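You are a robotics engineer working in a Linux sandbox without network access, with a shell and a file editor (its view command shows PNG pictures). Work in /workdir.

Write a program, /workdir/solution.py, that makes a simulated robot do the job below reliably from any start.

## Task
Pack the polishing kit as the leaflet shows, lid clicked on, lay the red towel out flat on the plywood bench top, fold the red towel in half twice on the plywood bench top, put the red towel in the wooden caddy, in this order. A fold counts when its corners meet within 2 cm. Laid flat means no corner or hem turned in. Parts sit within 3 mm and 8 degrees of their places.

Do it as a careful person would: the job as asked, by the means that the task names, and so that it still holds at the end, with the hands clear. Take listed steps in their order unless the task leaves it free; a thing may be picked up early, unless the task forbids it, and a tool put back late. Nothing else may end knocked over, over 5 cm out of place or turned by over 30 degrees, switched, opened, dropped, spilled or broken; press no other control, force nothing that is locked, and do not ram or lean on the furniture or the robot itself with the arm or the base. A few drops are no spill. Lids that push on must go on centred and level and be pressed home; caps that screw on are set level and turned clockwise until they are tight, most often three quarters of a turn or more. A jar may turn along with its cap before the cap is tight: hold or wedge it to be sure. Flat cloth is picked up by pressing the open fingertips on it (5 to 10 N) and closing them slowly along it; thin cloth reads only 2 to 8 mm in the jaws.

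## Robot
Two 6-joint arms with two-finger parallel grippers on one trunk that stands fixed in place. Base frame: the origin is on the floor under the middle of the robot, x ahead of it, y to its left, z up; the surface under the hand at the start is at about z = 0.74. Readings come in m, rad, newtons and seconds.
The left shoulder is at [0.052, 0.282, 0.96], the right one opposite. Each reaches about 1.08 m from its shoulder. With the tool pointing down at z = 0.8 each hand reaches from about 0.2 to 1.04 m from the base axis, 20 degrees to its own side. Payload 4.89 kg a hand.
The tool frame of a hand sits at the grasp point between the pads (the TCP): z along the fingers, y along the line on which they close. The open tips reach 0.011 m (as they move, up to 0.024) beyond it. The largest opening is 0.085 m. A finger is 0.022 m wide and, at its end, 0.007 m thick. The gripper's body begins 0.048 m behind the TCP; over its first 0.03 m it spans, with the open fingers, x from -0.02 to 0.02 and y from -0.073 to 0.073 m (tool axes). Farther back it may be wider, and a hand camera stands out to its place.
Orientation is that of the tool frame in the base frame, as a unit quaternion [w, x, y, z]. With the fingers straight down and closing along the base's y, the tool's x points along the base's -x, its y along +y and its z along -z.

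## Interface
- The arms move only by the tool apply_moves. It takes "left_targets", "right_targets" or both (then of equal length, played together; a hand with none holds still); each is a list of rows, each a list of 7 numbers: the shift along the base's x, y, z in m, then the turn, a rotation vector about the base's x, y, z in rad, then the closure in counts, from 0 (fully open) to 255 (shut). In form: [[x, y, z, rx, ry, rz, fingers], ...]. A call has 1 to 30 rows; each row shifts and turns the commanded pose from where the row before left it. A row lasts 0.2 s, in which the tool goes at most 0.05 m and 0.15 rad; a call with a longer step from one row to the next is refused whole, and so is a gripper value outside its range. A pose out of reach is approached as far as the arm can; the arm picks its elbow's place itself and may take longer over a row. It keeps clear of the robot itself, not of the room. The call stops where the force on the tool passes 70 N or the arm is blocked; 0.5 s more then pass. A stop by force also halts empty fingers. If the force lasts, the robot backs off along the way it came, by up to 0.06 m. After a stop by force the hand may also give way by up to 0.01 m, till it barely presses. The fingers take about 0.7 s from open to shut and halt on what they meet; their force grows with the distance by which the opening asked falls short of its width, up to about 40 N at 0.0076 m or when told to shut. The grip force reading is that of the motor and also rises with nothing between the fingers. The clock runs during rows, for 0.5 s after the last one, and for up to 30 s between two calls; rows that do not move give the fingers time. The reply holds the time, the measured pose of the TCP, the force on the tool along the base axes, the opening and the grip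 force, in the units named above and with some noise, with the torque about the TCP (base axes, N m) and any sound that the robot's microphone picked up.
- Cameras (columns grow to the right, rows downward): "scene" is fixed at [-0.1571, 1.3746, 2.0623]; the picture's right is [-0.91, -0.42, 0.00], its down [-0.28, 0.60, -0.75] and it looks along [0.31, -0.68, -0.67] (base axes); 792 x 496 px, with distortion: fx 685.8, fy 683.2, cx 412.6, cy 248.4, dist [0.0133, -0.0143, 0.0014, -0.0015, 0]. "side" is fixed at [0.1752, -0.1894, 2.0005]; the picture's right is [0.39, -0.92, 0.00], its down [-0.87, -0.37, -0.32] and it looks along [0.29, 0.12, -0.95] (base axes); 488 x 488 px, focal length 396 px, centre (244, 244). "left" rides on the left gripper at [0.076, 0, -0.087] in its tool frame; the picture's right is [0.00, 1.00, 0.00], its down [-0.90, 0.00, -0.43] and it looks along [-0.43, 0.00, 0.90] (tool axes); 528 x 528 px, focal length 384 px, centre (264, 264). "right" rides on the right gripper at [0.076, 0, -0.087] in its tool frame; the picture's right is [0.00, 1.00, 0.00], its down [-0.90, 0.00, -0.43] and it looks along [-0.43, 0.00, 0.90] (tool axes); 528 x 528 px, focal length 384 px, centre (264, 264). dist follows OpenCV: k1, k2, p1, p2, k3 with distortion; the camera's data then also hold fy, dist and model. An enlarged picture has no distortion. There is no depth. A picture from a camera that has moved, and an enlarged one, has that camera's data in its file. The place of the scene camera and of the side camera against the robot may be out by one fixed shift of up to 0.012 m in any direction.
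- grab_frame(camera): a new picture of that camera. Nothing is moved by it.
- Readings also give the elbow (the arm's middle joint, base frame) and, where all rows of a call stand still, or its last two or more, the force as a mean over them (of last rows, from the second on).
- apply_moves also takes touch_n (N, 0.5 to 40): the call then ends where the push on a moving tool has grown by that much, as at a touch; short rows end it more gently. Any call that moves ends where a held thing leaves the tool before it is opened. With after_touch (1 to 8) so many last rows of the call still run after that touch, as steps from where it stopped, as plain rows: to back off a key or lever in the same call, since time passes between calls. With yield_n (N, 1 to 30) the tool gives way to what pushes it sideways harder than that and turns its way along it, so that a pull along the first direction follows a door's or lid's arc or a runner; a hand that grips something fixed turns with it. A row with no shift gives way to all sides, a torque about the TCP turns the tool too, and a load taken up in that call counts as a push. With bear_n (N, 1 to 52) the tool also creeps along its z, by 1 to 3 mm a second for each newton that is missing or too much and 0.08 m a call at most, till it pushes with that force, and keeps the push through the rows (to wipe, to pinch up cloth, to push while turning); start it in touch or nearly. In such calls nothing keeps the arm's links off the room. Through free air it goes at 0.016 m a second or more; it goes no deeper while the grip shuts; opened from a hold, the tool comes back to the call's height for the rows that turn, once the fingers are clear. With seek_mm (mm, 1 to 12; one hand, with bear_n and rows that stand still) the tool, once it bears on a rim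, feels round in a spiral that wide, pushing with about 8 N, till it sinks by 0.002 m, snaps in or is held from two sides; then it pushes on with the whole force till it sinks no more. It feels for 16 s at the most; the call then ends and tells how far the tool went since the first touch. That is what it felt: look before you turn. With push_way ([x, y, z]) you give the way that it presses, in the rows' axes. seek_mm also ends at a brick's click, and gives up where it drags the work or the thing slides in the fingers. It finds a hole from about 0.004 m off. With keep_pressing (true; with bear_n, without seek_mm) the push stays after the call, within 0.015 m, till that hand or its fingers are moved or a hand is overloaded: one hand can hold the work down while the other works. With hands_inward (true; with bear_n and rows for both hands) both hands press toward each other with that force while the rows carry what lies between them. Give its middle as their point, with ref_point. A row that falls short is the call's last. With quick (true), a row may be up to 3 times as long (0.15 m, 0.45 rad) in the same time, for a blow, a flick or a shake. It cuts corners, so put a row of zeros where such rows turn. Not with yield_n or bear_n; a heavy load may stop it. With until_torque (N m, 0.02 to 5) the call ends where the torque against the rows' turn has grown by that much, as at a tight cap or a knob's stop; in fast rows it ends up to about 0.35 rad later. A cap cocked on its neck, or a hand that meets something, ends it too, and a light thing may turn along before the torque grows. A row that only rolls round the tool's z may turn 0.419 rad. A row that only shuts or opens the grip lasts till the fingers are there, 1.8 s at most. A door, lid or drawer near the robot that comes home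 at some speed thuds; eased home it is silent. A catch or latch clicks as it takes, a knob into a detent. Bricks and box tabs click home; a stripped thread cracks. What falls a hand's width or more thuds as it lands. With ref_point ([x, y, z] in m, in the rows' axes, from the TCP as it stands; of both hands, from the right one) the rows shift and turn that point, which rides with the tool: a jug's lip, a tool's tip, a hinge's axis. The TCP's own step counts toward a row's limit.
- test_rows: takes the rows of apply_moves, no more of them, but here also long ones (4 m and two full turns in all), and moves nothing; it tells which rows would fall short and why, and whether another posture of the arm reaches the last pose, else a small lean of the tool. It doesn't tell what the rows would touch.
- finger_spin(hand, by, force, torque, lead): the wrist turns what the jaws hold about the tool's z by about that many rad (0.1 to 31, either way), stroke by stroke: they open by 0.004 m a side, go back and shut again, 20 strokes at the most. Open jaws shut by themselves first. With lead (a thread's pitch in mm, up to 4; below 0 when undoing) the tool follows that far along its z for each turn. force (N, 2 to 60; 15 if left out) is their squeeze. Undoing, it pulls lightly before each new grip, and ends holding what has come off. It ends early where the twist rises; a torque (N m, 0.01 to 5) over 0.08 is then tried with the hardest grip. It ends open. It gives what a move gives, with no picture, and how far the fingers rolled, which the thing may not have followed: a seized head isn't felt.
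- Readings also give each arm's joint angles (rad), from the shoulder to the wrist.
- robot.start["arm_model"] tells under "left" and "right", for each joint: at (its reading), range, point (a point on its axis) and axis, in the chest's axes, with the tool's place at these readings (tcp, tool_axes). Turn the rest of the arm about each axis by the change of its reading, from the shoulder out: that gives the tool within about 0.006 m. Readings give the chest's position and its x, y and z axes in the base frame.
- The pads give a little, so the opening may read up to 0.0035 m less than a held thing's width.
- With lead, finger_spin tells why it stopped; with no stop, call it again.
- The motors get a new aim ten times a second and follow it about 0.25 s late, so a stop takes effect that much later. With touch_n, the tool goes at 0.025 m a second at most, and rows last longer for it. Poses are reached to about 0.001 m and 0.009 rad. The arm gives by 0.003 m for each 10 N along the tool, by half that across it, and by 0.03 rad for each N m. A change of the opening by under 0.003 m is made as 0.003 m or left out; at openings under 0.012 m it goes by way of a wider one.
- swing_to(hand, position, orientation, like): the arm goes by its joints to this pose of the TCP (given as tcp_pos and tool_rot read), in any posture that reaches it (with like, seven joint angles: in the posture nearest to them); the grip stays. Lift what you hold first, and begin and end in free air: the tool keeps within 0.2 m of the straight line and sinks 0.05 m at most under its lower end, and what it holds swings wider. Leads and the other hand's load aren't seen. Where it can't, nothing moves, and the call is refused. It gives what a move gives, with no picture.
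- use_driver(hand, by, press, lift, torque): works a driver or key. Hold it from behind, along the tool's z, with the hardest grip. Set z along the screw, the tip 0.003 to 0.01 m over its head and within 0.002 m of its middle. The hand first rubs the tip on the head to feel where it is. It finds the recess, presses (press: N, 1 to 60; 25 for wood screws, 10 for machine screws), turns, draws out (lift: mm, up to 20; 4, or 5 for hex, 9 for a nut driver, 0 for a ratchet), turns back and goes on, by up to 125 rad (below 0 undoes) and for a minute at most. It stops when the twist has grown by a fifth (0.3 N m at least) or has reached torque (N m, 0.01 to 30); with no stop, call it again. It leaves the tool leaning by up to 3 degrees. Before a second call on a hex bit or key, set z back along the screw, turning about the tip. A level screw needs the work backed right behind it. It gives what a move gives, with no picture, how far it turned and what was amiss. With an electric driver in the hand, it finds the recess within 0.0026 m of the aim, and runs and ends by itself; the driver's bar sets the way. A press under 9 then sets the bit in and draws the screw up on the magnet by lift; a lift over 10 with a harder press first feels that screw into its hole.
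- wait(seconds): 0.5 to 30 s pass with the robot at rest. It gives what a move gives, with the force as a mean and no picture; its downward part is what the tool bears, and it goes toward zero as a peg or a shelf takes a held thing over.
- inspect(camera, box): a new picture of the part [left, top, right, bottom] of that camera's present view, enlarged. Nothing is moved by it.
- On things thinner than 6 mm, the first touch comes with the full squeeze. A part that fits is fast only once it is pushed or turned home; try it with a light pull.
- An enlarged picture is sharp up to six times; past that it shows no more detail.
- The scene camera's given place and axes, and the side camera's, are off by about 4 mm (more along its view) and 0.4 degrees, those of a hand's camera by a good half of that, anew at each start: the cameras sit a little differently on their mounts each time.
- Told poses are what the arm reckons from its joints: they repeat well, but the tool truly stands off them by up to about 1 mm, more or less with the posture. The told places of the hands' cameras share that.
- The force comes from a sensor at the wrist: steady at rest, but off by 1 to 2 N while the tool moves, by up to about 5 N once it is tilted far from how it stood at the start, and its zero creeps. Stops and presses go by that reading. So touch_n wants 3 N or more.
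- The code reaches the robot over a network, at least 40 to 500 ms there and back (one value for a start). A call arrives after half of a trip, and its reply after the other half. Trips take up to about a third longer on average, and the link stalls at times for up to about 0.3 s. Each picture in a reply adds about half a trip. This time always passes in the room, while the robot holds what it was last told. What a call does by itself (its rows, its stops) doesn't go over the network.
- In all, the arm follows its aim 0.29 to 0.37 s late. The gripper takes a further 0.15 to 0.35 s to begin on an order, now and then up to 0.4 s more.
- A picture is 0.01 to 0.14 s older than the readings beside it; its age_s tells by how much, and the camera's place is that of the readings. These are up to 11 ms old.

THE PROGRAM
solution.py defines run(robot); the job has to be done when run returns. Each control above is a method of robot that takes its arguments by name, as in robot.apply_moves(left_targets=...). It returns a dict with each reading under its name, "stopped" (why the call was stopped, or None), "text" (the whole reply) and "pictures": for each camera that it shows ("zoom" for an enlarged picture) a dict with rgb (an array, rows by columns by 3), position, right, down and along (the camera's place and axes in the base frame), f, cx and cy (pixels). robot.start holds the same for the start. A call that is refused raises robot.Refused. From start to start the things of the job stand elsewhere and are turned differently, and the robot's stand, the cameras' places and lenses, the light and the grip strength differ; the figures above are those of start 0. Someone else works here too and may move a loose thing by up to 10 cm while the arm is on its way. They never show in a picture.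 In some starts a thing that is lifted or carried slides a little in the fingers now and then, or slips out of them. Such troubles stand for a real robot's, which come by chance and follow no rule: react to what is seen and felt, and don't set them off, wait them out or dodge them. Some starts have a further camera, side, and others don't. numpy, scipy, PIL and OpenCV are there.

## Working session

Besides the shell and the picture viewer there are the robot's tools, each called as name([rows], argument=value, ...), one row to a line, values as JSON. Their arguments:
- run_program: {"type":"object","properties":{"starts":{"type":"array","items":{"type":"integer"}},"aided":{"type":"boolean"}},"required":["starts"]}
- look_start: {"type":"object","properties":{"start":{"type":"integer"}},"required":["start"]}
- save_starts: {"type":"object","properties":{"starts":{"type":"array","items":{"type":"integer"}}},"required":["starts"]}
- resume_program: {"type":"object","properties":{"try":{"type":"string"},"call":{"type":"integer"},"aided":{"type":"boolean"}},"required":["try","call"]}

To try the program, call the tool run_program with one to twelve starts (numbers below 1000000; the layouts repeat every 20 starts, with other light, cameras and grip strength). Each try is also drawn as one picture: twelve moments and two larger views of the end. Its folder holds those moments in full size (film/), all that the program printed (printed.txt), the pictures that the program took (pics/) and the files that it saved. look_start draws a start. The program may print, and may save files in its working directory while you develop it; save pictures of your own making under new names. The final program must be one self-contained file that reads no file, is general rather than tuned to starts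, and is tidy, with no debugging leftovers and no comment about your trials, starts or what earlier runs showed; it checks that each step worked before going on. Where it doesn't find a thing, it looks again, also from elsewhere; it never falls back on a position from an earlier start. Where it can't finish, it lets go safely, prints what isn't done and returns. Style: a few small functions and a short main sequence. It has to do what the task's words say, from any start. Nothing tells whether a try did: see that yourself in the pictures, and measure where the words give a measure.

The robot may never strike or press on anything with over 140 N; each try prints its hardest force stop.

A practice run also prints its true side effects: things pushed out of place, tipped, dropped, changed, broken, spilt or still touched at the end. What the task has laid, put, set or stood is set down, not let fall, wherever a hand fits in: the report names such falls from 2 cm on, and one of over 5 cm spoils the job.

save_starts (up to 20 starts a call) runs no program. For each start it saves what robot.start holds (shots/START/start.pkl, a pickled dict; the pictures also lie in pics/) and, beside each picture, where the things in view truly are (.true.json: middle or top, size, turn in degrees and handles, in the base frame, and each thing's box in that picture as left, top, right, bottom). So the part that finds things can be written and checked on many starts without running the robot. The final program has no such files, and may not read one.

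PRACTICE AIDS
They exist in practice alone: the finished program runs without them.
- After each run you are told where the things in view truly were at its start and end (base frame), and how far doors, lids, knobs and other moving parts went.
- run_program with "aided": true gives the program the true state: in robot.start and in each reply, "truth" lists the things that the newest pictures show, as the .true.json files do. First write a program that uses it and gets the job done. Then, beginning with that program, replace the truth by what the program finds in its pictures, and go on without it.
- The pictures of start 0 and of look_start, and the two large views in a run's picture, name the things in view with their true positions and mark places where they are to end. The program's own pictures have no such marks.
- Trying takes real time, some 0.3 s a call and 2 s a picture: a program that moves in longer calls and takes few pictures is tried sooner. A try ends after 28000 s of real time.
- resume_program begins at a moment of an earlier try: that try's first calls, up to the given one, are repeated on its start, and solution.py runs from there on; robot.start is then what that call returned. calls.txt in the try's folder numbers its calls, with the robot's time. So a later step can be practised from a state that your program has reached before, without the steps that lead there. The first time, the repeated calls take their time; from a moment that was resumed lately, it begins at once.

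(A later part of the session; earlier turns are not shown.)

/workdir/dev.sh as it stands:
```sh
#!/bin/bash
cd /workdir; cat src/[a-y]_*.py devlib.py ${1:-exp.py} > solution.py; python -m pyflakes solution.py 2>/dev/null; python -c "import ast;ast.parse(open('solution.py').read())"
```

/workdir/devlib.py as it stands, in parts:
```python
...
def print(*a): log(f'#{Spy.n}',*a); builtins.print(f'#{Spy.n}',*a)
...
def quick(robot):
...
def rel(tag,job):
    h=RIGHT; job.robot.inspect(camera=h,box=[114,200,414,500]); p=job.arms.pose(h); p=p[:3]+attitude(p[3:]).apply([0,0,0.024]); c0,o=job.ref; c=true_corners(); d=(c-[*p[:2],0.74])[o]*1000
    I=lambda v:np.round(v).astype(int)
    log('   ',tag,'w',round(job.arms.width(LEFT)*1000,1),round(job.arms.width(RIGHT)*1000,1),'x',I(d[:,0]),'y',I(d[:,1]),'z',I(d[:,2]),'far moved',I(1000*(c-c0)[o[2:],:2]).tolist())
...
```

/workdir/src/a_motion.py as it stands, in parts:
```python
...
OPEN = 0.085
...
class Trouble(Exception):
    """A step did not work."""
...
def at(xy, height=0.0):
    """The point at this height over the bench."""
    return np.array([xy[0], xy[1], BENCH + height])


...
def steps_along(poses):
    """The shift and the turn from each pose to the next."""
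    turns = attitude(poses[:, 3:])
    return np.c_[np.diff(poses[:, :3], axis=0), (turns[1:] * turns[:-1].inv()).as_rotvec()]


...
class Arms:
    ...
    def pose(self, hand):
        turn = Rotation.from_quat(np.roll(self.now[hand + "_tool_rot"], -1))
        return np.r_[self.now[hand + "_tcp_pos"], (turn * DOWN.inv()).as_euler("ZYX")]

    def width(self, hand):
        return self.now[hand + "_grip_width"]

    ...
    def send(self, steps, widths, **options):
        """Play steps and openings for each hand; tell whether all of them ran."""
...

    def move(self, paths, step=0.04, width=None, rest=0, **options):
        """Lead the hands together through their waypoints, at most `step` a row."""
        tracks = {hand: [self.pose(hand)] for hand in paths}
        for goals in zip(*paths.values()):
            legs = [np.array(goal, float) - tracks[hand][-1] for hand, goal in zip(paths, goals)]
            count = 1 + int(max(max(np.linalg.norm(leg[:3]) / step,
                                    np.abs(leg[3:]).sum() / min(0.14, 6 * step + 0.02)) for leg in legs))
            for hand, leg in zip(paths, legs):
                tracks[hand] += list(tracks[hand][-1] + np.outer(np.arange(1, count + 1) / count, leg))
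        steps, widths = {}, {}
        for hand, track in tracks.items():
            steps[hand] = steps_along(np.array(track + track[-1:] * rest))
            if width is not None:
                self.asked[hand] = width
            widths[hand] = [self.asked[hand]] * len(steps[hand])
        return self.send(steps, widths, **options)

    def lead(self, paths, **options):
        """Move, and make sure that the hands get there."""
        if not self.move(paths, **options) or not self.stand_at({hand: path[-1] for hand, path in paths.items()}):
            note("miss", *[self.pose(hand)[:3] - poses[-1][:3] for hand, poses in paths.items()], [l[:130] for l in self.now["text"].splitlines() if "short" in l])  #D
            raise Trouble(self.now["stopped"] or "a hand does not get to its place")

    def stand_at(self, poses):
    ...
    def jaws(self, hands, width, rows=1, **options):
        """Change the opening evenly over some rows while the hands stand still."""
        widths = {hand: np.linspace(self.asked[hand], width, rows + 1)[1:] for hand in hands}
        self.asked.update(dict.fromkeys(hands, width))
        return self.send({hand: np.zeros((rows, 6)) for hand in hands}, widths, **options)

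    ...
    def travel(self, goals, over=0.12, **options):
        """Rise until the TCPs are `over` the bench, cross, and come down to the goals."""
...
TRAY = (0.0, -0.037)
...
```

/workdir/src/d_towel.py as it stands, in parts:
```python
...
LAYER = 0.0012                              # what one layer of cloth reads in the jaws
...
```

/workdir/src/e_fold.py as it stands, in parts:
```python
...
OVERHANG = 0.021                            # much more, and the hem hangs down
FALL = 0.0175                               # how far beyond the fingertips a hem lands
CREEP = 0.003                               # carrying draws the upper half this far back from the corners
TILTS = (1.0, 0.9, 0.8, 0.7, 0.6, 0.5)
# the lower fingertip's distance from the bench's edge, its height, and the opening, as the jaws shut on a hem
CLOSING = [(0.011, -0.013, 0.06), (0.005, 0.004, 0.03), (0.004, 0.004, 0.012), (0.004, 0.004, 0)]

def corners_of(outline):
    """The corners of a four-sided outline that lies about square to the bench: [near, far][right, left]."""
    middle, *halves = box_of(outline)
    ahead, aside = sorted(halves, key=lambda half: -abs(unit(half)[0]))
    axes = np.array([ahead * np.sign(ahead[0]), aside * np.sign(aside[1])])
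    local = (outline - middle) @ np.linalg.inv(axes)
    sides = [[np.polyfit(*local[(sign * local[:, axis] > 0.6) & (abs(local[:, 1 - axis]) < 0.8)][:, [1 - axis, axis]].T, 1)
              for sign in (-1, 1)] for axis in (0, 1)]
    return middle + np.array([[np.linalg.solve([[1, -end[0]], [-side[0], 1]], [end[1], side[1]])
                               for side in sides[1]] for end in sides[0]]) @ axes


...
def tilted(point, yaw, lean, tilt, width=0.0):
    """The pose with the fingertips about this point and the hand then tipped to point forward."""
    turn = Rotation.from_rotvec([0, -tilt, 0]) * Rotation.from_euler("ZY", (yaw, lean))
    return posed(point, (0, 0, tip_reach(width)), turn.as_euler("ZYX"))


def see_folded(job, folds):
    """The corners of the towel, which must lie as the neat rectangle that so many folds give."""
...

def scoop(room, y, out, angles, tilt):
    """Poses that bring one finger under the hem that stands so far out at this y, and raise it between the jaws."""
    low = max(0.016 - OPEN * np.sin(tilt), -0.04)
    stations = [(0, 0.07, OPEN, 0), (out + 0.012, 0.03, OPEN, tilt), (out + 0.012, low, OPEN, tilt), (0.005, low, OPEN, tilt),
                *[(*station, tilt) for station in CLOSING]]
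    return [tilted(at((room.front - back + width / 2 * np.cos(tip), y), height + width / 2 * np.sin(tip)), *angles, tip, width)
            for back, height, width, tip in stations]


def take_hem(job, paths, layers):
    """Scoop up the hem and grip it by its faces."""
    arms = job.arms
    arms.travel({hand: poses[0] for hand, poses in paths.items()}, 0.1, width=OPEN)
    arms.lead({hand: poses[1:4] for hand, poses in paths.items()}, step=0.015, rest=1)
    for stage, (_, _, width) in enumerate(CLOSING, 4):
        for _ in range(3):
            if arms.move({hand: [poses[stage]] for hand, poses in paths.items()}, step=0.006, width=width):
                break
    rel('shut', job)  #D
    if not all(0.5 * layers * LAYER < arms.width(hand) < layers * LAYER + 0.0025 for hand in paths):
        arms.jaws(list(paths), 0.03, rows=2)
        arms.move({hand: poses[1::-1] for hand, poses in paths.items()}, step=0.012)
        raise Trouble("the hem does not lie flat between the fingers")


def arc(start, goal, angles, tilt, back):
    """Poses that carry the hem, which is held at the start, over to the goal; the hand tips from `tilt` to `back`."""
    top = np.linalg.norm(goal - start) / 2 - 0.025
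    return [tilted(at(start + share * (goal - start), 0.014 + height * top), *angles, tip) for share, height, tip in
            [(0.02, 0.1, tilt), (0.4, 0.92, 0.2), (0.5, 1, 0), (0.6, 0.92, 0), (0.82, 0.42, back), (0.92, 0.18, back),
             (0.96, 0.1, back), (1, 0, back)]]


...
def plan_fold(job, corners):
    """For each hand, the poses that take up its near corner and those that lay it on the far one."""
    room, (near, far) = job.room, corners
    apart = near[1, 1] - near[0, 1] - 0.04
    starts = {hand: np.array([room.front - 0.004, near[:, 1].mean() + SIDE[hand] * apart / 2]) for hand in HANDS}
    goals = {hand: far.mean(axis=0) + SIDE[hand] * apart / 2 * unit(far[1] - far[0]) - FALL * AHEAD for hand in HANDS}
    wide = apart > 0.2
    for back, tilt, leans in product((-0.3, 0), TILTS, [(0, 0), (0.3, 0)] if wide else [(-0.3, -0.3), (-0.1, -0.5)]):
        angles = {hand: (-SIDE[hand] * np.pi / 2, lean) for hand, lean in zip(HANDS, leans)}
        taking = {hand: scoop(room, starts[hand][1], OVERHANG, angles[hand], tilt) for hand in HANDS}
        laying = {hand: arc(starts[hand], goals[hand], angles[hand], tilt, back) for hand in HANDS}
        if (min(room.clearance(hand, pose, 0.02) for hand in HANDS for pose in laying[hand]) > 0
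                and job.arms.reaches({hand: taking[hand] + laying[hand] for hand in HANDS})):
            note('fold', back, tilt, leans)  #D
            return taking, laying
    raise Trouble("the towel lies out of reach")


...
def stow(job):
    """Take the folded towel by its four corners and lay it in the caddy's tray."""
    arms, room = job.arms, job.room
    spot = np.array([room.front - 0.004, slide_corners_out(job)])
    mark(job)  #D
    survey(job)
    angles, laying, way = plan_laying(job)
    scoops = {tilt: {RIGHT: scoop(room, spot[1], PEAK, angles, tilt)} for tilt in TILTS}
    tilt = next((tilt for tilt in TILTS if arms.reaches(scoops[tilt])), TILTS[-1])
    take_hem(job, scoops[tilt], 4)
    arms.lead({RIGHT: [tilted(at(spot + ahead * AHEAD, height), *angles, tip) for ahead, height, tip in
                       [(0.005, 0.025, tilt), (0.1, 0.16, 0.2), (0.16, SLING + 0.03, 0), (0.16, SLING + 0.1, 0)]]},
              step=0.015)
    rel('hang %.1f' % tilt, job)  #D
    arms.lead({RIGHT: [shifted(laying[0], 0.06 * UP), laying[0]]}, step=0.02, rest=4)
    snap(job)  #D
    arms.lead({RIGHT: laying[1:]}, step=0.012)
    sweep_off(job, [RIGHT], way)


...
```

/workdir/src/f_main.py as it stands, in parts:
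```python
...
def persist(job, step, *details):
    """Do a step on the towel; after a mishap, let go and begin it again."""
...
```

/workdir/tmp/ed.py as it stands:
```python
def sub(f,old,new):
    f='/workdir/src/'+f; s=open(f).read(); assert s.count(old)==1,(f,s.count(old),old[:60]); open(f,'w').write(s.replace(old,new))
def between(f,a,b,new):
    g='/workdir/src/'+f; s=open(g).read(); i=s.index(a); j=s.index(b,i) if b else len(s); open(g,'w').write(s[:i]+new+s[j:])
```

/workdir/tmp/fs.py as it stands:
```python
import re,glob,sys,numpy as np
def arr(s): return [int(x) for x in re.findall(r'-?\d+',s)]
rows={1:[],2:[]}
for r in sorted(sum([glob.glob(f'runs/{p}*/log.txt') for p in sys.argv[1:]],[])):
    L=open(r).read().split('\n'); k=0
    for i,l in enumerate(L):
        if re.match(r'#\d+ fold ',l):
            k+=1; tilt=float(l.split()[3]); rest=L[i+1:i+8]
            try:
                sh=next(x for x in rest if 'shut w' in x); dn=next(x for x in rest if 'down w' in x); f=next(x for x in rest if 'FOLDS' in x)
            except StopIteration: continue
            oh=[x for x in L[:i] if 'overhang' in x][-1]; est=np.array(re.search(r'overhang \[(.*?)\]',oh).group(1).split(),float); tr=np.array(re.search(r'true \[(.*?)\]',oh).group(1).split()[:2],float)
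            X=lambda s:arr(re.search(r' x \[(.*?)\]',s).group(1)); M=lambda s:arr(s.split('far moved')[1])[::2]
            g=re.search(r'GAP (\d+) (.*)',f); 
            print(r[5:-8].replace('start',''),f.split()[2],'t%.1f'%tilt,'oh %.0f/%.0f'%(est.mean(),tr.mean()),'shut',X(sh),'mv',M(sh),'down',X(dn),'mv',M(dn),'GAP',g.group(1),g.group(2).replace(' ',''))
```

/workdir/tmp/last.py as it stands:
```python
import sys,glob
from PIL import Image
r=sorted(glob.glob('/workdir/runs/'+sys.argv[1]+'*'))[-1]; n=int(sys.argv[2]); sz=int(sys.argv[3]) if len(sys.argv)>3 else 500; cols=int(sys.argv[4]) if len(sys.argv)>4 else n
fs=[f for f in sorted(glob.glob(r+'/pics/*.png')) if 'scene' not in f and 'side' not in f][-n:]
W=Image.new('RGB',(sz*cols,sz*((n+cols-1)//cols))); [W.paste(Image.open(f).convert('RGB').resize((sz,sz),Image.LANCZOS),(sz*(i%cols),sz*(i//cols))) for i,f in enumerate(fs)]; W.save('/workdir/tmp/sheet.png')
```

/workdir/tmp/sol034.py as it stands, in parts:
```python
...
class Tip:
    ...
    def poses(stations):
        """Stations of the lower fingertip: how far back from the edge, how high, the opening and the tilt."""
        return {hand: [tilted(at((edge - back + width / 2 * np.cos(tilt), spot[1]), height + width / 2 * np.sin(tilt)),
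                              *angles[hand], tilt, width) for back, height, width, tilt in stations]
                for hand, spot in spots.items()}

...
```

```bash
cd /workdir && grep -h " front " runs/0[5-7]*/log.txt | awk '{print $3}' | tr -d '[]' | sort -n | uniq -c | tr '\n' ';'; cd tmp && cat > e1.py <<'E'
from ed import *
f='../src/a_motion.py'
between(f,'    def move(self, paths','    def lead(self','''    def move(self, paths, step=0.04, width=None, rest=0, **options):
        """Lead the hands together through their waypoints, at most `step` a row.

        One width is taken up at once; with one for each waypoint, the jaws keep pace with the hands.
        """
        tracks, progress = {hand: [self.pose(hand)] for hand in paths}, []
        for done, goals in enumerate(zip(*paths.values())):
            legs = [np.array(goal, float) - tracks[hand][-1] for hand, goal in zip(paths, goals)]
            count = 1 + int(max(max(np.linalg.norm(leg[:3]) / step,
                                    np.abs(leg[3:]).sum() / min(0.14, 6 * step + 0.02)) for leg in legs))
            shares = np.arange(1, count + 1) / count
            progress += list(done + shares)
            for hand, leg in zip(paths, legs):
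                tracks[hand] += list(tracks[hand][-1] + np.outer(shares, leg))
        steps, widths = {}, {}
        for hand, track in tracks.items():
            steps[hand] = steps_along(np.array(track + track[-1:] * rest))
            marks = np.r_[self.asked[hand], width] if np.ndim(width) else [self.asked[hand] if width is None else width]
            widths[hand] = np.interp(progress + progress[-1:] * rest, range(len(marks)), marks)
            self.asked[hand] = marks[-1]
        return self.send(steps, widths, **options)

''')
f='../src/e_fold.py'
between(f,"# the lower fingertip's distance","\n\ndef corners_of",'''CLOSING = (0.065, 0.04, 0.012, 0.0)         # openings by which the jaws shut on a hem
''')
between(f,'def scoop(','def arc(','''def scoop(room, y, out, angles, tilt):
    """Poses that bring one finger under the hem that stands so far out at this y, raise it and shut the jaws on it.

    The stations are the lower fingertip's distance from the bench's edge, its height, the opening and the tilt.
    """
    low = max(0.016 - OPEN * np.sin(tilt), -0.04)
    stations = [(0, 0.07, OPEN, 0), (out + 0.012, 0.03, OPEN, tilt), (out + 0.012, low, OPEN, tilt),
                (GAP, low, OPEN, tilt), *[(GAP, 0.004, width, tilt) for width in (OPEN, *CLOSING)]]
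    return [tilted(at((room.front - back + width / 2 * np.cos(tip), y), height + width / 2 * np.sin(tip)),
                   *angles, tip, width) for back, height, width, tip in stations]


def take_hem(job, paths, layers):
    """Scoop up the hem and grip it by its faces."""
    arms = job.arms
    arms.travel({hand: poses[0] for hand, poses in paths.items()}, 0.1, width=OPEN)
    arms.lead({hand: poses[1:4] for hand, poses in paths.items()}, step=0.015, rest=1)
    arms.move({hand: poses[4:-1] for hand, poses in paths.items()}, step=0.005, width=(OPEN, *CLOSING[:-1]))
    for _ in range(3):
        if arms.move({hand: poses[-1:] for hand, poses in paths.items()}, step=0.004, width=0.0):
            break
    rel('shut', job)  #D
    if not all(0.5 * layers * LAYER < arms.width(hand) < layers * LAYER + 0.0025 for hand in paths):
        arms.jaws(list(paths), 0.03, rows=2)
        arms.move({hand: poses[1::-1] for hand, poses in paths.items()}, step=0.012)
        raise Trouble("the hem does not lie flat between the fingers")


''')
sub(f,"FALL = 0.0175 ","GAP = 0.004                                 # between the bench's edge and the finger under the hem\nFALL = 0.0205 ")
sub(f,"np.array([room.front - 0.004, near","np.array([room.front - GAP, near")
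sub(f,"np.array([room.front - 0.004, slide","np.array([room.front - GAP, slide")
E
python e1.py; cd ..; cat > exp_fold.py <<'E'
def begin(job): pass
def run(robot):
    import re
    job=quick(robot); job.true_front=job.room.front; job.packed=[]
    job.room.places={}
    try:
        persist(job, spread); persist(job, fold, 0); persist(job, turn_towel, 1, np.pi / 2)
        persist(job, fold, 1); see_folded(job,2)
    except Trouble as t: print('Stopped',t)
    L=open('log.txt').read().split('\n')
    builtins.print('gaps',*[re.search(r'(FOLDS \d|TRAY)',l).group()[-1]+':'+re.search(r'GAP (\d+)',l).group(1) for l in L if re.search('(FOLDS [12]|TRAY).*GAP',l)])
E
./dev.sh exp_fold.py; sed -n 1,12p src/e_fold.py
```

```text
      2 -3.5;      1 -3.;      1 -2.5;      2 -1.5;      1 -1.;      4 -0.5;      4 0.;      2 0.5;      3 1.5;      2 2.;      1 2.5;      1 4.5;# ---------------------------------------------------------------- folding

OVERHANG = 0.021                            # much more, and the hem hangs down
GAP = 0.004                                 # between the bench's edge and the finger under the hem
FALL = 0.0205                               # how far beyond the fingertips a hem lands
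CREEP = 0.003                               # carrying draws the upper half this far back from the corners
TILTS = (1.0, 0.9, 0.8, 0.7, 0.6, 0.5)
CLOSING = (0.065, 0.04, 0.012, 0.0)         # openings by which the jaws shut on a hem


def corners_of(outline):
    """The corners of a four-sided outline that lies about square to the bench: [near, far][right, left]."""
```

run_program(starts=[21,27,28,31,37,39,30,29], aided=true)

```text
start 21: the program ran to its end; ended at 460 s after 199 calls; force stops 0; side effects: none; picture: runs/073_start21/film.png
truly, at the start (base frame, m): wooden caddy middle [0.749, -0.358, 0.755], turned -2.0 degrees; wax tin middle [0.777, -0.127, 0.755], turned -88.0 degrees; round waxing brush middle [0.739, -0.043, 0.776], turned 24.0 degrees; phial of polish middle [0.56, -0.261, 0.776], turned -47.0 degrees; carnauba stick middle [0.521, -0.15, 0.765], turned 50.0 degrees; tin lid middle [0.668, -0.132, 0.745], turned -139.0 degrees; red towel middle [0.634, 0.195, 0.744], its own corners [[0.594, 0.166, 0.742], [0.493, 0.013, 0.741], [0.634, 0.237, 0.742], [0.787, 0.369, 0.741]], 68% lying open; plywood bench top top [0.79, -0.035, 0.74], turned -90.0 degrees; wooden caddy top [0.748, -0.395, 0.745], turned -2.0 degrees
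truly, at the end (base frame, m): wooden caddy middle [0.749, -0.358, 0.755], turned -2.0 degrees; wax tin middle [0.787, -0.15, 0.755], turned -97.0 degrees; round waxing brush middle [0.749, 0.011, 0.777], turned 31.0 degrees; phial of polish middle [0.56, -0.261, 0.776], turned -47.0 degrees; carnauba stick middle [0.521, -0.15, 0.765], turned 50.0 degrees; tin lid middle [0.668, -0.141, 0.745], turned -138.0 degrees; red towel middle [0.632, 0.027, 0.747], its own corners [[0.511, 0.156, 0.744], [0.76, -0.036, 0.742], [0.76, -0.041, 0.741], [0.52, 0.165, 0.744]], 38% lying open; plywood bench top top [0.79, -0.035, 0.74], turned -90.0 degrees; wooden caddy top [0.748, -0.395, 0.745], turned -2.0 degrees
#44 Trying again: a hand does not get to its place
#145 Trying again: the towel does not slide to the bench's edge
#193 Trying again: the towel does not lie neatly
#196 Trying again: the towel does not lie neatly
#199 Stopped the towel does not lie neatly
gaps 1:12 1:12 1:12 1:12

start 27: the program ran to its end; ended at 534 s after 211 calls; force stops 0; side effects: none; picture: runs/073_start27/film.png
truly, at the start (base frame, m): wooden caddy middle [0.691, -0.268, 0.755], turned -91.0 degrees; wax tin middle [0.771, -0.012, 0.755], turned 172.0 degrees; round waxing brush middle [0.864, -0.079, 0.776], turned -67.0 degrees; phial of polish middle [0.599, -0.038, 0.776], turned 176.0 degrees; carnauba stick middle [0.666, -0.062, 0.765], turned 42.0 degrees; tin lid middle [0.766, -0.098, 0.745], turned 88.0 degrees; red towel middle [0.695, 0.205, 0.744], its own corners [[0.653, 0.179, 0.742], [0.539, 0.035, 0.741], [0.698, 0.246, 0.742], [0.861, 0.365, 0.741]], 68% lying open; plywood bench top top [0.84, 0.015, 0.74], turned -90.0 degrees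; wooden caddy top [0.654, -0.268, 0.745], turned -91.0 degrees
truly, at the end (base frame, m): wooden caddy middle [0.691, -0.268, 0.755], turned -91.0 degrees; wax tin middle [0.849, -0.043, 0.755], turned -138.0 degrees; round waxing brush middle [0.87, -0.082, 0.776], turned -72.0 degrees; phial of polish middle [0.612, -0.082, 0.754], turned -169.0 degrees; carnauba stick middle [0.648, -0.05, 0.751], turned 76.0 degrees; tin lid middle [0.773, -0.124, 0.745], turned 65.0 degrees; red towel middle [0.641, 0.052, 0.744], its own corners [[0.493, -0.119, 0.741], [0.8, -0.102, 0.752], [0.8, 0.215, 0.741], [0.472, 0.207, 0.738]], 96% lying open; plywood bench top top [0.84, 0.015, 0.74], turned -90.0 degrees; wooden caddy top [0.654, -0.268, 0.745], turned -91.0 degrees
#156 Trying again: the hem does not lie flat between the fingers
#178 Trying again: the hem does not lie flat between the fingers
#211 Stopped the hem does not lie flat between the fingers
gaps

start 28: the program ran to its end; ended at 509 s after 223 calls; force stops 0; side effects: none; picture: runs/073_start28/film.png
truly, at the start (base frame, m): wooden caddy middle [0.721, -0.292, 0.755], turned 104.0 degrees; wax tin middle [0.878, -0.03, 0.755], turned -172.0 degrees; round waxing brush middle [0.534, -0.042, 0.776], turned -161.0 degrees; phial of polish middle [0.717, 0.006, 0.776], turned 72.0 degrees; carnauba stick middle [0.634, -0.023, 0.765], turned -69.0 degrees; tin lid middle [0.731, -0.092, 0.745], turned 98.0 degrees; red towel middle [0.719, 0.257, 0.744], its own corners [[0.676, 0.234, 0.742], [0.555, 0.096, 0.741], [0.725, 0.299, 0.742], [0.893, 0.409, 0.741]], 67% lying open; plywood bench top top [0.84, 0.015, 0.74], turned -90.0 degrees; wooden caddy top [0.757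, -0.283, 0.745], turned 104.0 degrees
truly, at the end (base frame, m): wooden caddy middle [0.721, -0.292, 0.755], turned 104.0 degrees; wax tin middle [0.878, -0.03, 0.755], turned -172.0 degrees; round waxing brush middle [0.185, -0.122, 0.063], turned 93.0 degrees; phial of polish middle [0.706, -0.06, 0.754], turned 160.0 degrees; carnauba stick middle [0.611, -0.054, 0.751], turned -93.0 degrees; tin lid middle [0.735, -0.096, 0.745], turned 98.0 degrees; red towel middle [0.691, 0.054, 0.747], its own corners [[0.855, 0.028, 0.741], [0.859, 0.05, 0.744], [0.579, 0.189, 0.742], [0.595, 0.184, 0.748]], 44% lying open; plywood bench top top [0.84, 0.015, 0.74], turned -90.0 degrees; wooden caddy top [0.757, -0.283, 0.745], turned 104.0 degrees
#55 Trying again: the towel lies out of reach
#217 Trying again: the towel does not lie neatly
#220 Trying again: the towel does not lie neatly
#223 Stopped the towel does not lie neatly
gaps 1:17 1:22 1:22 1:22

start 31: the program ran to its end; ended at 1295 s after 458 calls; force stops 0; side effects: shop towel is still touched; picture: runs/073_start31/film.png
truly, at the start (base frame, m): wooden caddy middle [0.684, -0.364, 0.755], turned -31.0 degrees; wax tin middle [0.761, -0.022, 0.755], turned -90.0 degrees; round waxing brush middle [0.59, -0.05, 0.776], turned 129.0 degrees; phial of polish middle [0.5, -0.086, 0.776], turned -31.0 degrees; carnauba stick middle [0.521, -0.033, 0.765], turned -73.0 degrees; tin lid middle [0.789, -0.107, 0.745], turned 138.0 degrees; red towel middle [0.668, 0.239, 0.744], its own corners [[0.622, 0.222, 0.742], [0.485, 0.099, 0.741], [0.678, 0.28, 0.742], [0.859, 0.37, 0.741]], 68% lying open; plywood bench top top [0.79, 0.015, 0.74], turned -90.0 degrees; wooden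 caddy top [0.665, -0.396, 0.745], turned -31.0 degrees
truly, at the end (base frame, m): wooden caddy middle [0.684, -0.364, 0.755], turned -31.0 degrees; wax tin middle [0.774, -0.026, 0.755], turned 46.0 degrees; round waxing brush middle [0.212, -0.06, 0.063], turned -128.0 degrees; phial of polish middle [0.516, -0.196, 0.754], turned 133.0 degrees; carnauba stick middle [0.51, -0.15, 0.751], turned 86.0 degrees; tin lid middle [0.823, -0.133, 0.745], turned 137.0 degrees; red towel middle [0.672, 0.08, 0.746], its own corners [[0.519, -0.1, 0.743], [0.805, -0.036, 0.766], [0.819, 0.249, 0.744], [0.536, 0.209, 0.741]], 74% lying open; plywood bench top top [0.79, 0.015, 0.74], turned -90.0 degrees; wooden caddy top [0.665, -0.396, 0.745], turned -31.0 degrees; leaflet middle [1.024, -0.18, 0.873], turned -89.0 degrees
#204 Trying again: the towel does not lie flat
#389 Trying again: the towel does not lie flat
#458 Stopped a hand does not get to its place
gaps

start 37: the program ran to its end; ended at 1321 s after 561 calls; force stops 0; side effects: kit polish broken; picture: runs/073_start37/film.png
truly, at the start (base frame, m): wooden caddy middle [0.683, -0.376, 0.755], turned 18.0 degrees; wax tin middle [0.778, -0.049, 0.755], turned -3.0 degrees; round waxing brush middle [0.584, -0.07, 0.776], turned -38.0 degrees; phial of polish middle [0.485, -0.049, 0.776], turned -170.0 degrees; carnauba stick middle [0.6, -0.148, 0.765], turned -24.0 degrees; tin lid middle [0.693, -0.005, 0.745], turned 99.0 degrees; red towel middle [0.629, 0.244, 0.744], its own corners [[0.595, 0.209, 0.742], [0.524, 0.039, 0.741], [0.621, 0.285, 0.742], [0.746, 0.443, 0.741]], 68% lying open; plywood bench top top [0.79, 0.015, 0.74], turned -90.0 degrees; wooden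 caddy top [0.694, -0.411, 0.745], turned 18.0 degrees
truly, at the end (base frame, m): wooden caddy middle [0.683, -0.376, 0.755], turned 18.0 degrees; wax tin middle [0.834, -0.034, 0.755], turned 35.0 degrees; round waxing brush middle [0.62, 0.052, 0.758], turned 63.0 degrees; phial of polish middle [-7.967, 4.492, -60.006], turned 63.0 degrees; carnauba stick middle [0.6, -0.148, 0.765], turned -24.0 degrees; tin lid middle [0.696, 0.012, 0.745], turned 137.0 degrees; red towel middle [0.58, 0.028, 0.747], its own corners [[0.483, 0.192, 0.745], [0.471, -0.121, 0.741], [0.723, -0.142, 0.743], [0.729, 0.182, 0.741]], 81% lying open; plywood bench top top [0.79, 0.015, 0.74], turned -90.0 degrees; wooden caddy top [0.694, -0.411, 0.745], turned 18.0 degrees
#189 Trying again: the towel does not lie flat
#368 Trying again: a hand does not get to its place
#561 Stopped the towel does not lie flat
gaps

start 39: the program ran to its end; ended at 576 s after 254 calls; force stops 0; side effects: none; picture: runs/073_start39/film.png
truly, at the start (base frame, m): wooden caddy middle [0.667, -0.377, 0.755], turned 23.0 degrees; wax tin middle [0.714, 0.014, 0.755], turned -94.0 degrees; round waxing brush middle [0.522, -0.031, 0.776], turned -92.0 degrees; phial of polish middle [0.481, -0.14, 0.776], turned 170.0 degrees; carnauba stick middle [0.776, -0.119, 0.765], turned -22.0 degrees; tin lid middle [0.812, -0.054, 0.745], turned 85.0 degrees; red towel middle [0.653, 0.262, 0.744], its own corners [[0.607, 0.244, 0.742], [0.471, 0.121, 0.741], [0.663, 0.303, 0.742], [0.843, 0.394, 0.741]], 68% lying open; plywood bench top top [0.79, 0.015, 0.74], turned -90.0 degrees; wooden caddy top [0.681, -0.411, 0.745], turned 23.0 degrees; leaflet middle [1.001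, -0.21, 0.873], turned -96.0 degrees
truly, at the end (base frame, m): wooden caddy middle [0.667, -0.377, 0.755], turned 23.0 degrees; wax tin middle [0.718, 0.017, 0.755], turned -96.0 degrees; round waxing brush middle [0.533, -0.16, 0.776], turned -92.0 degrees; phial of polish middle [0.477, -0.14, 0.776], turned 172.0 degrees; carnauba stick middle [0.788, -0.153, 0.751], turned 34.0 degrees; tin lid middle [0.812, -0.054, 0.745], turned 86.0 degrees; red towel middle [0.639, 0.03, 0.751], its own corners [[0.789, 0.02, 0.743], [0.792, 0.018, 0.741], [0.538, 0.17, 0.743], [0.53, 0.153, 0.743]], 42% lying open; plywood bench top top [0.79, 0.015, 0.74], turned -90.0 degrees; wooden caddy top [0.681, -0.411, 0.745], turned 23.0 degrees
#33 Trying again: a hand does not get to its place
#42 Trying again: a hand does not get to its place
#248 Trying again: the towel does not lie neatly
#251 Trying again: the towel does not lie neatly
#254 Stopped the towel does not lie neatly
gaps 1:17 1:18 1:18 1:18

start 30: the program ran to its end; ended at 252 s after 116 calls; force stops 0; side effects: kit polish on the floor; picture: runs/073_start30/film.png
truly, at the start (base frame, m): wooden caddy middle [0.634, -0.356, 0.755], turned 8.0 degrees; wax tin middle [0.715, -0.031, 0.755], turned 105.0 degrees; round waxing brush middle [0.515, -0.144, 0.776], turned 138.0 degrees; phial of polish middle [0.372, 0.093, 0.776], turned 69.0 degrees; carnauba stick middle [0.446, -0.052, 0.765], turned 125.0 degrees; tin lid middle [0.661, -0.138, 0.745], turned 99.0 degrees; red towel middle [0.558, 0.226, 0.744], its own corners [[0.532, 0.185, 0.742], [0.494, 0.005, 0.741], [0.543, 0.265, 0.742], [0.636, 0.444, 0.741]], 68% lying open; plywood bench top top [0.69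, 0.015, 0.74], turned -90.0 degrees; wooden caddy top [0.639, -0.392, 0.745], turned 8.0 degrees; leaflet middle [0.907, -0.124, 0.873], turned -94.0 degrees
truly, at the end (base frame, m): wooden caddy middle [0.634, -0.356, 0.755], turned 8.0 degrees; wax tin middle [0.715, -0.031, 0.755], turned 105.0 degrees; round waxing brush middle [0.515, -0.144, 0.776], turned 138.0 degrees; phial of polish middle [1.012, 0.414, 0.014], turned -152.0 degrees; carnauba stick middle [0.399, -0.16, 0.751], turned -176.0 degrees; tin lid middle [0.665, -0.15, 0.745], turned 87.0 degrees; red towel middle [0.535, 0.031, 0.743], its own corners [[0.4, 0.147, 0.742], [0.708, 0.045, 0.742], [0.706, 0.044, 0.741], [0.395, 0.145, 0.741]], 47% lying open; plywood bench top top [0.69, 0.015, 0.74], turned -90.0 degrees; wooden caddy top [0.639, -0.392, 0.745], turned 8.0 degrees
#110 Trying again: the towel does not lie neatly
#113 Trying again: the towel does not lie neatly
#116 Stopped the towel does not lie neatly
gaps 1:7 1:5 1:5 1:5

start 29: the program ran to its end; ended at 318 s after 143 calls; force stops 0; side effects: none; picture: runs/073_start29/film.png
truly, at the start (base frame, m): wooden caddy middle [0.824, -0.503, 0.755], turned 8.0 degrees; wax tin middle [0.898, -0.139, 0.755], turned 18.0 degrees; round waxing brush middle [0.986, -0.274, 0.776], turned -80.0 degrees; phial of polish middle [0.831, -0.218, 0.776], turned -137.0 degrees; carnauba stick middle [0.74, -0.26, 0.765], turned 18.0 degrees; tin lid middle [0.795, -0.093, 0.745], turned -3.0 degrees; red towel middle [0.753, 0.137, 0.744], its own corners [[0.709, 0.117, 0.742], [0.581, -0.015, 0.741], [0.761, 0.179, 0.742], [0.935, 0.28, 0.741]], 68% lying open; plywood bench top top [0.89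, -0.085, 0.74], turned -90.0 degrees; wooden caddy top [0.829, -0.54, 0.745], turned 8.0 degrees
truly, at the end (base frame, m): wooden caddy middle [0.824, -0.503, 0.755], turned 8.0 degrees; wax tin middle [0.899, -0.14, 0.755], turned 18.0 degrees; round waxing brush middle [0.986, -0.274, 0.776], turned -80.0 degrees; phial of polish middle [0.831, -0.218, 0.776], turned -137.0 degrees; carnauba stick middle [0.74, -0.26, 0.765], turned 18.0 degrees; tin lid middle [0.815, -0.129, 0.745], turned -57.0 degrees; red towel middle [0.733, 0.028, 0.744], its own corners [[0.593, 0.137, 0.742], [0.901, 0.033, 0.743], [0.909, 0.031, 0.741], [0.607, 0.157, 0.741]], 48% lying open; plywood bench top top [0.89, -0.085, 0.74], turned -90.0 degrees; wooden caddy top [0.829, -0.54, 0.745], turned 8.0 degrees
#137 Trying again: the towel does not lie neatly
#140 Trying again: the towel does not lie neatly
#143 Stopped the towel does not lie neatly
gaps 1:23 1:24 1:24 1:24
```

```bash
cd /workdir && python tmp/fs.py 073; grep -h "FOLDS 1" runs/073_start{30,29}/log.txt | cut -c1-120; python tmp/last.py 073 1 400 4
```

```text
073_21 1 t0.7 oh 18/16 shut [-6, -8, 316, 313] mv [-3, -2] down [2, 1, 19, 20] mv [-3, 2] GAP 12 [[-8,-10],[-9,4]]
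073_28 1 t0.9 oh 22/12 shut [-4, -27, 303, 293] mv [0, -3] down [10, 13, 23, 36] mv [-1, 19] GAP 17 [[-16,-6],[3,-14]]
073_29 1 t1.0 oh 21/18 shut [-13, -18, 303, 307] mv [-1, 0] down [4, 25, 22, 61] mv [1, 37] GAP 23 [[-7,1],[-21,10]]
073_30 1 t0.7 oh 22/18 shut [-13, -12, 299, 305] mv [-13, -4] down [5, 15, 21, 31] mv [-14, -1] GAP 7 [[2,-2],[4,-6]]
073_39 1 t0.7 oh 20/14 shut [-10, -10, 313, 309] mv [0, -3] down [4, 0, 31, 22] mv [13, 5] GAP 17 [[-15,-9],[-12,3]]
#102 FOLDS 1 open 0.510 top 10 box 328x164 fill 0.957 area 0.487 GAP 7 [[2, -2], [4, -6]]
#110 FOLDS 1 open 0.470 top 25 box 325x172 fill 0.841 area 0.446 GAP 5 [[2, 1], [5, 2]]
#113 FOLDS 1 open 0.470 top 25 box 325x173 fill 0.839 area 0.446 GAP 5 [[2, 1], [5, 2]]
#116 FOLDS 1 open 0.470 top 25 box 325x172 fill 0.842 area 0.446 GAP 5 [[2, 1], [5, 2]]
#129 FOLDS 1 open 0.530 top 19 box 333x167 fill 0.935 area 0.493 GAP 23 [[-7, 1], [-21, 10]]
#137 FOLDS 1 open 0.480 top 33 box 327x177 fill 0.815 area 0.447 GAP 24 [[-8, 2], [-14, -20]]
#140 FOLDS 1 open 0.480 top 33 box 327x177 fill 0.817 area 0.448 GAP 24 [[-8, 2], [-14, -20]]
#143 FOLDS 1 open 0.480 top 33 box 327x177 fill 0.816 area 0.448 GAP 24 [[-8, 2], [-14, -20]]
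```

View /workdir/tmp/sheet.png

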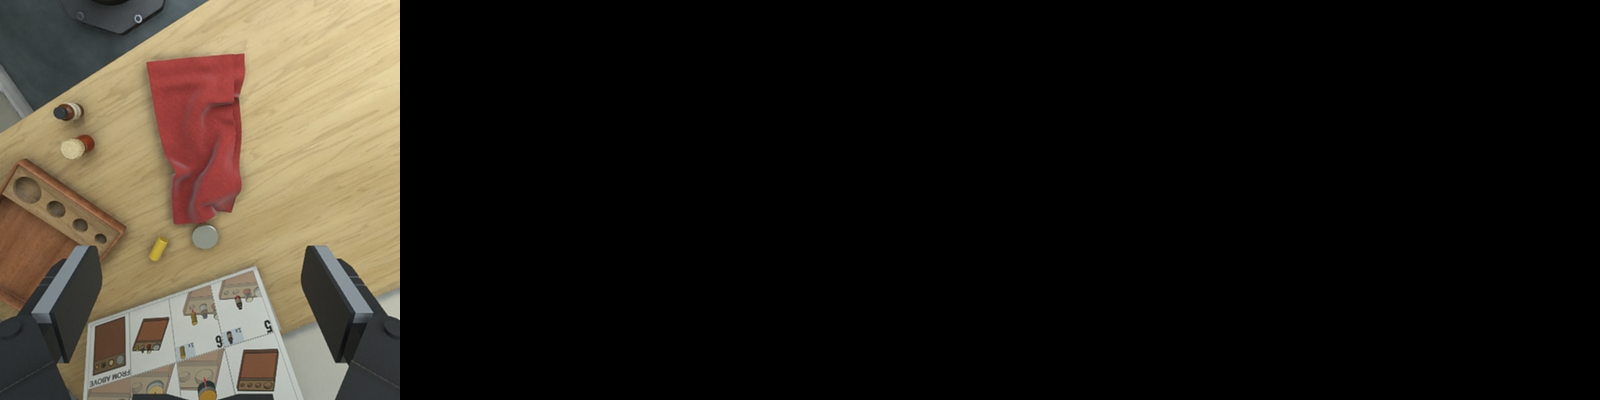

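```bash
cd /workdir && ./dev.sh
```

```text
(no output)
```

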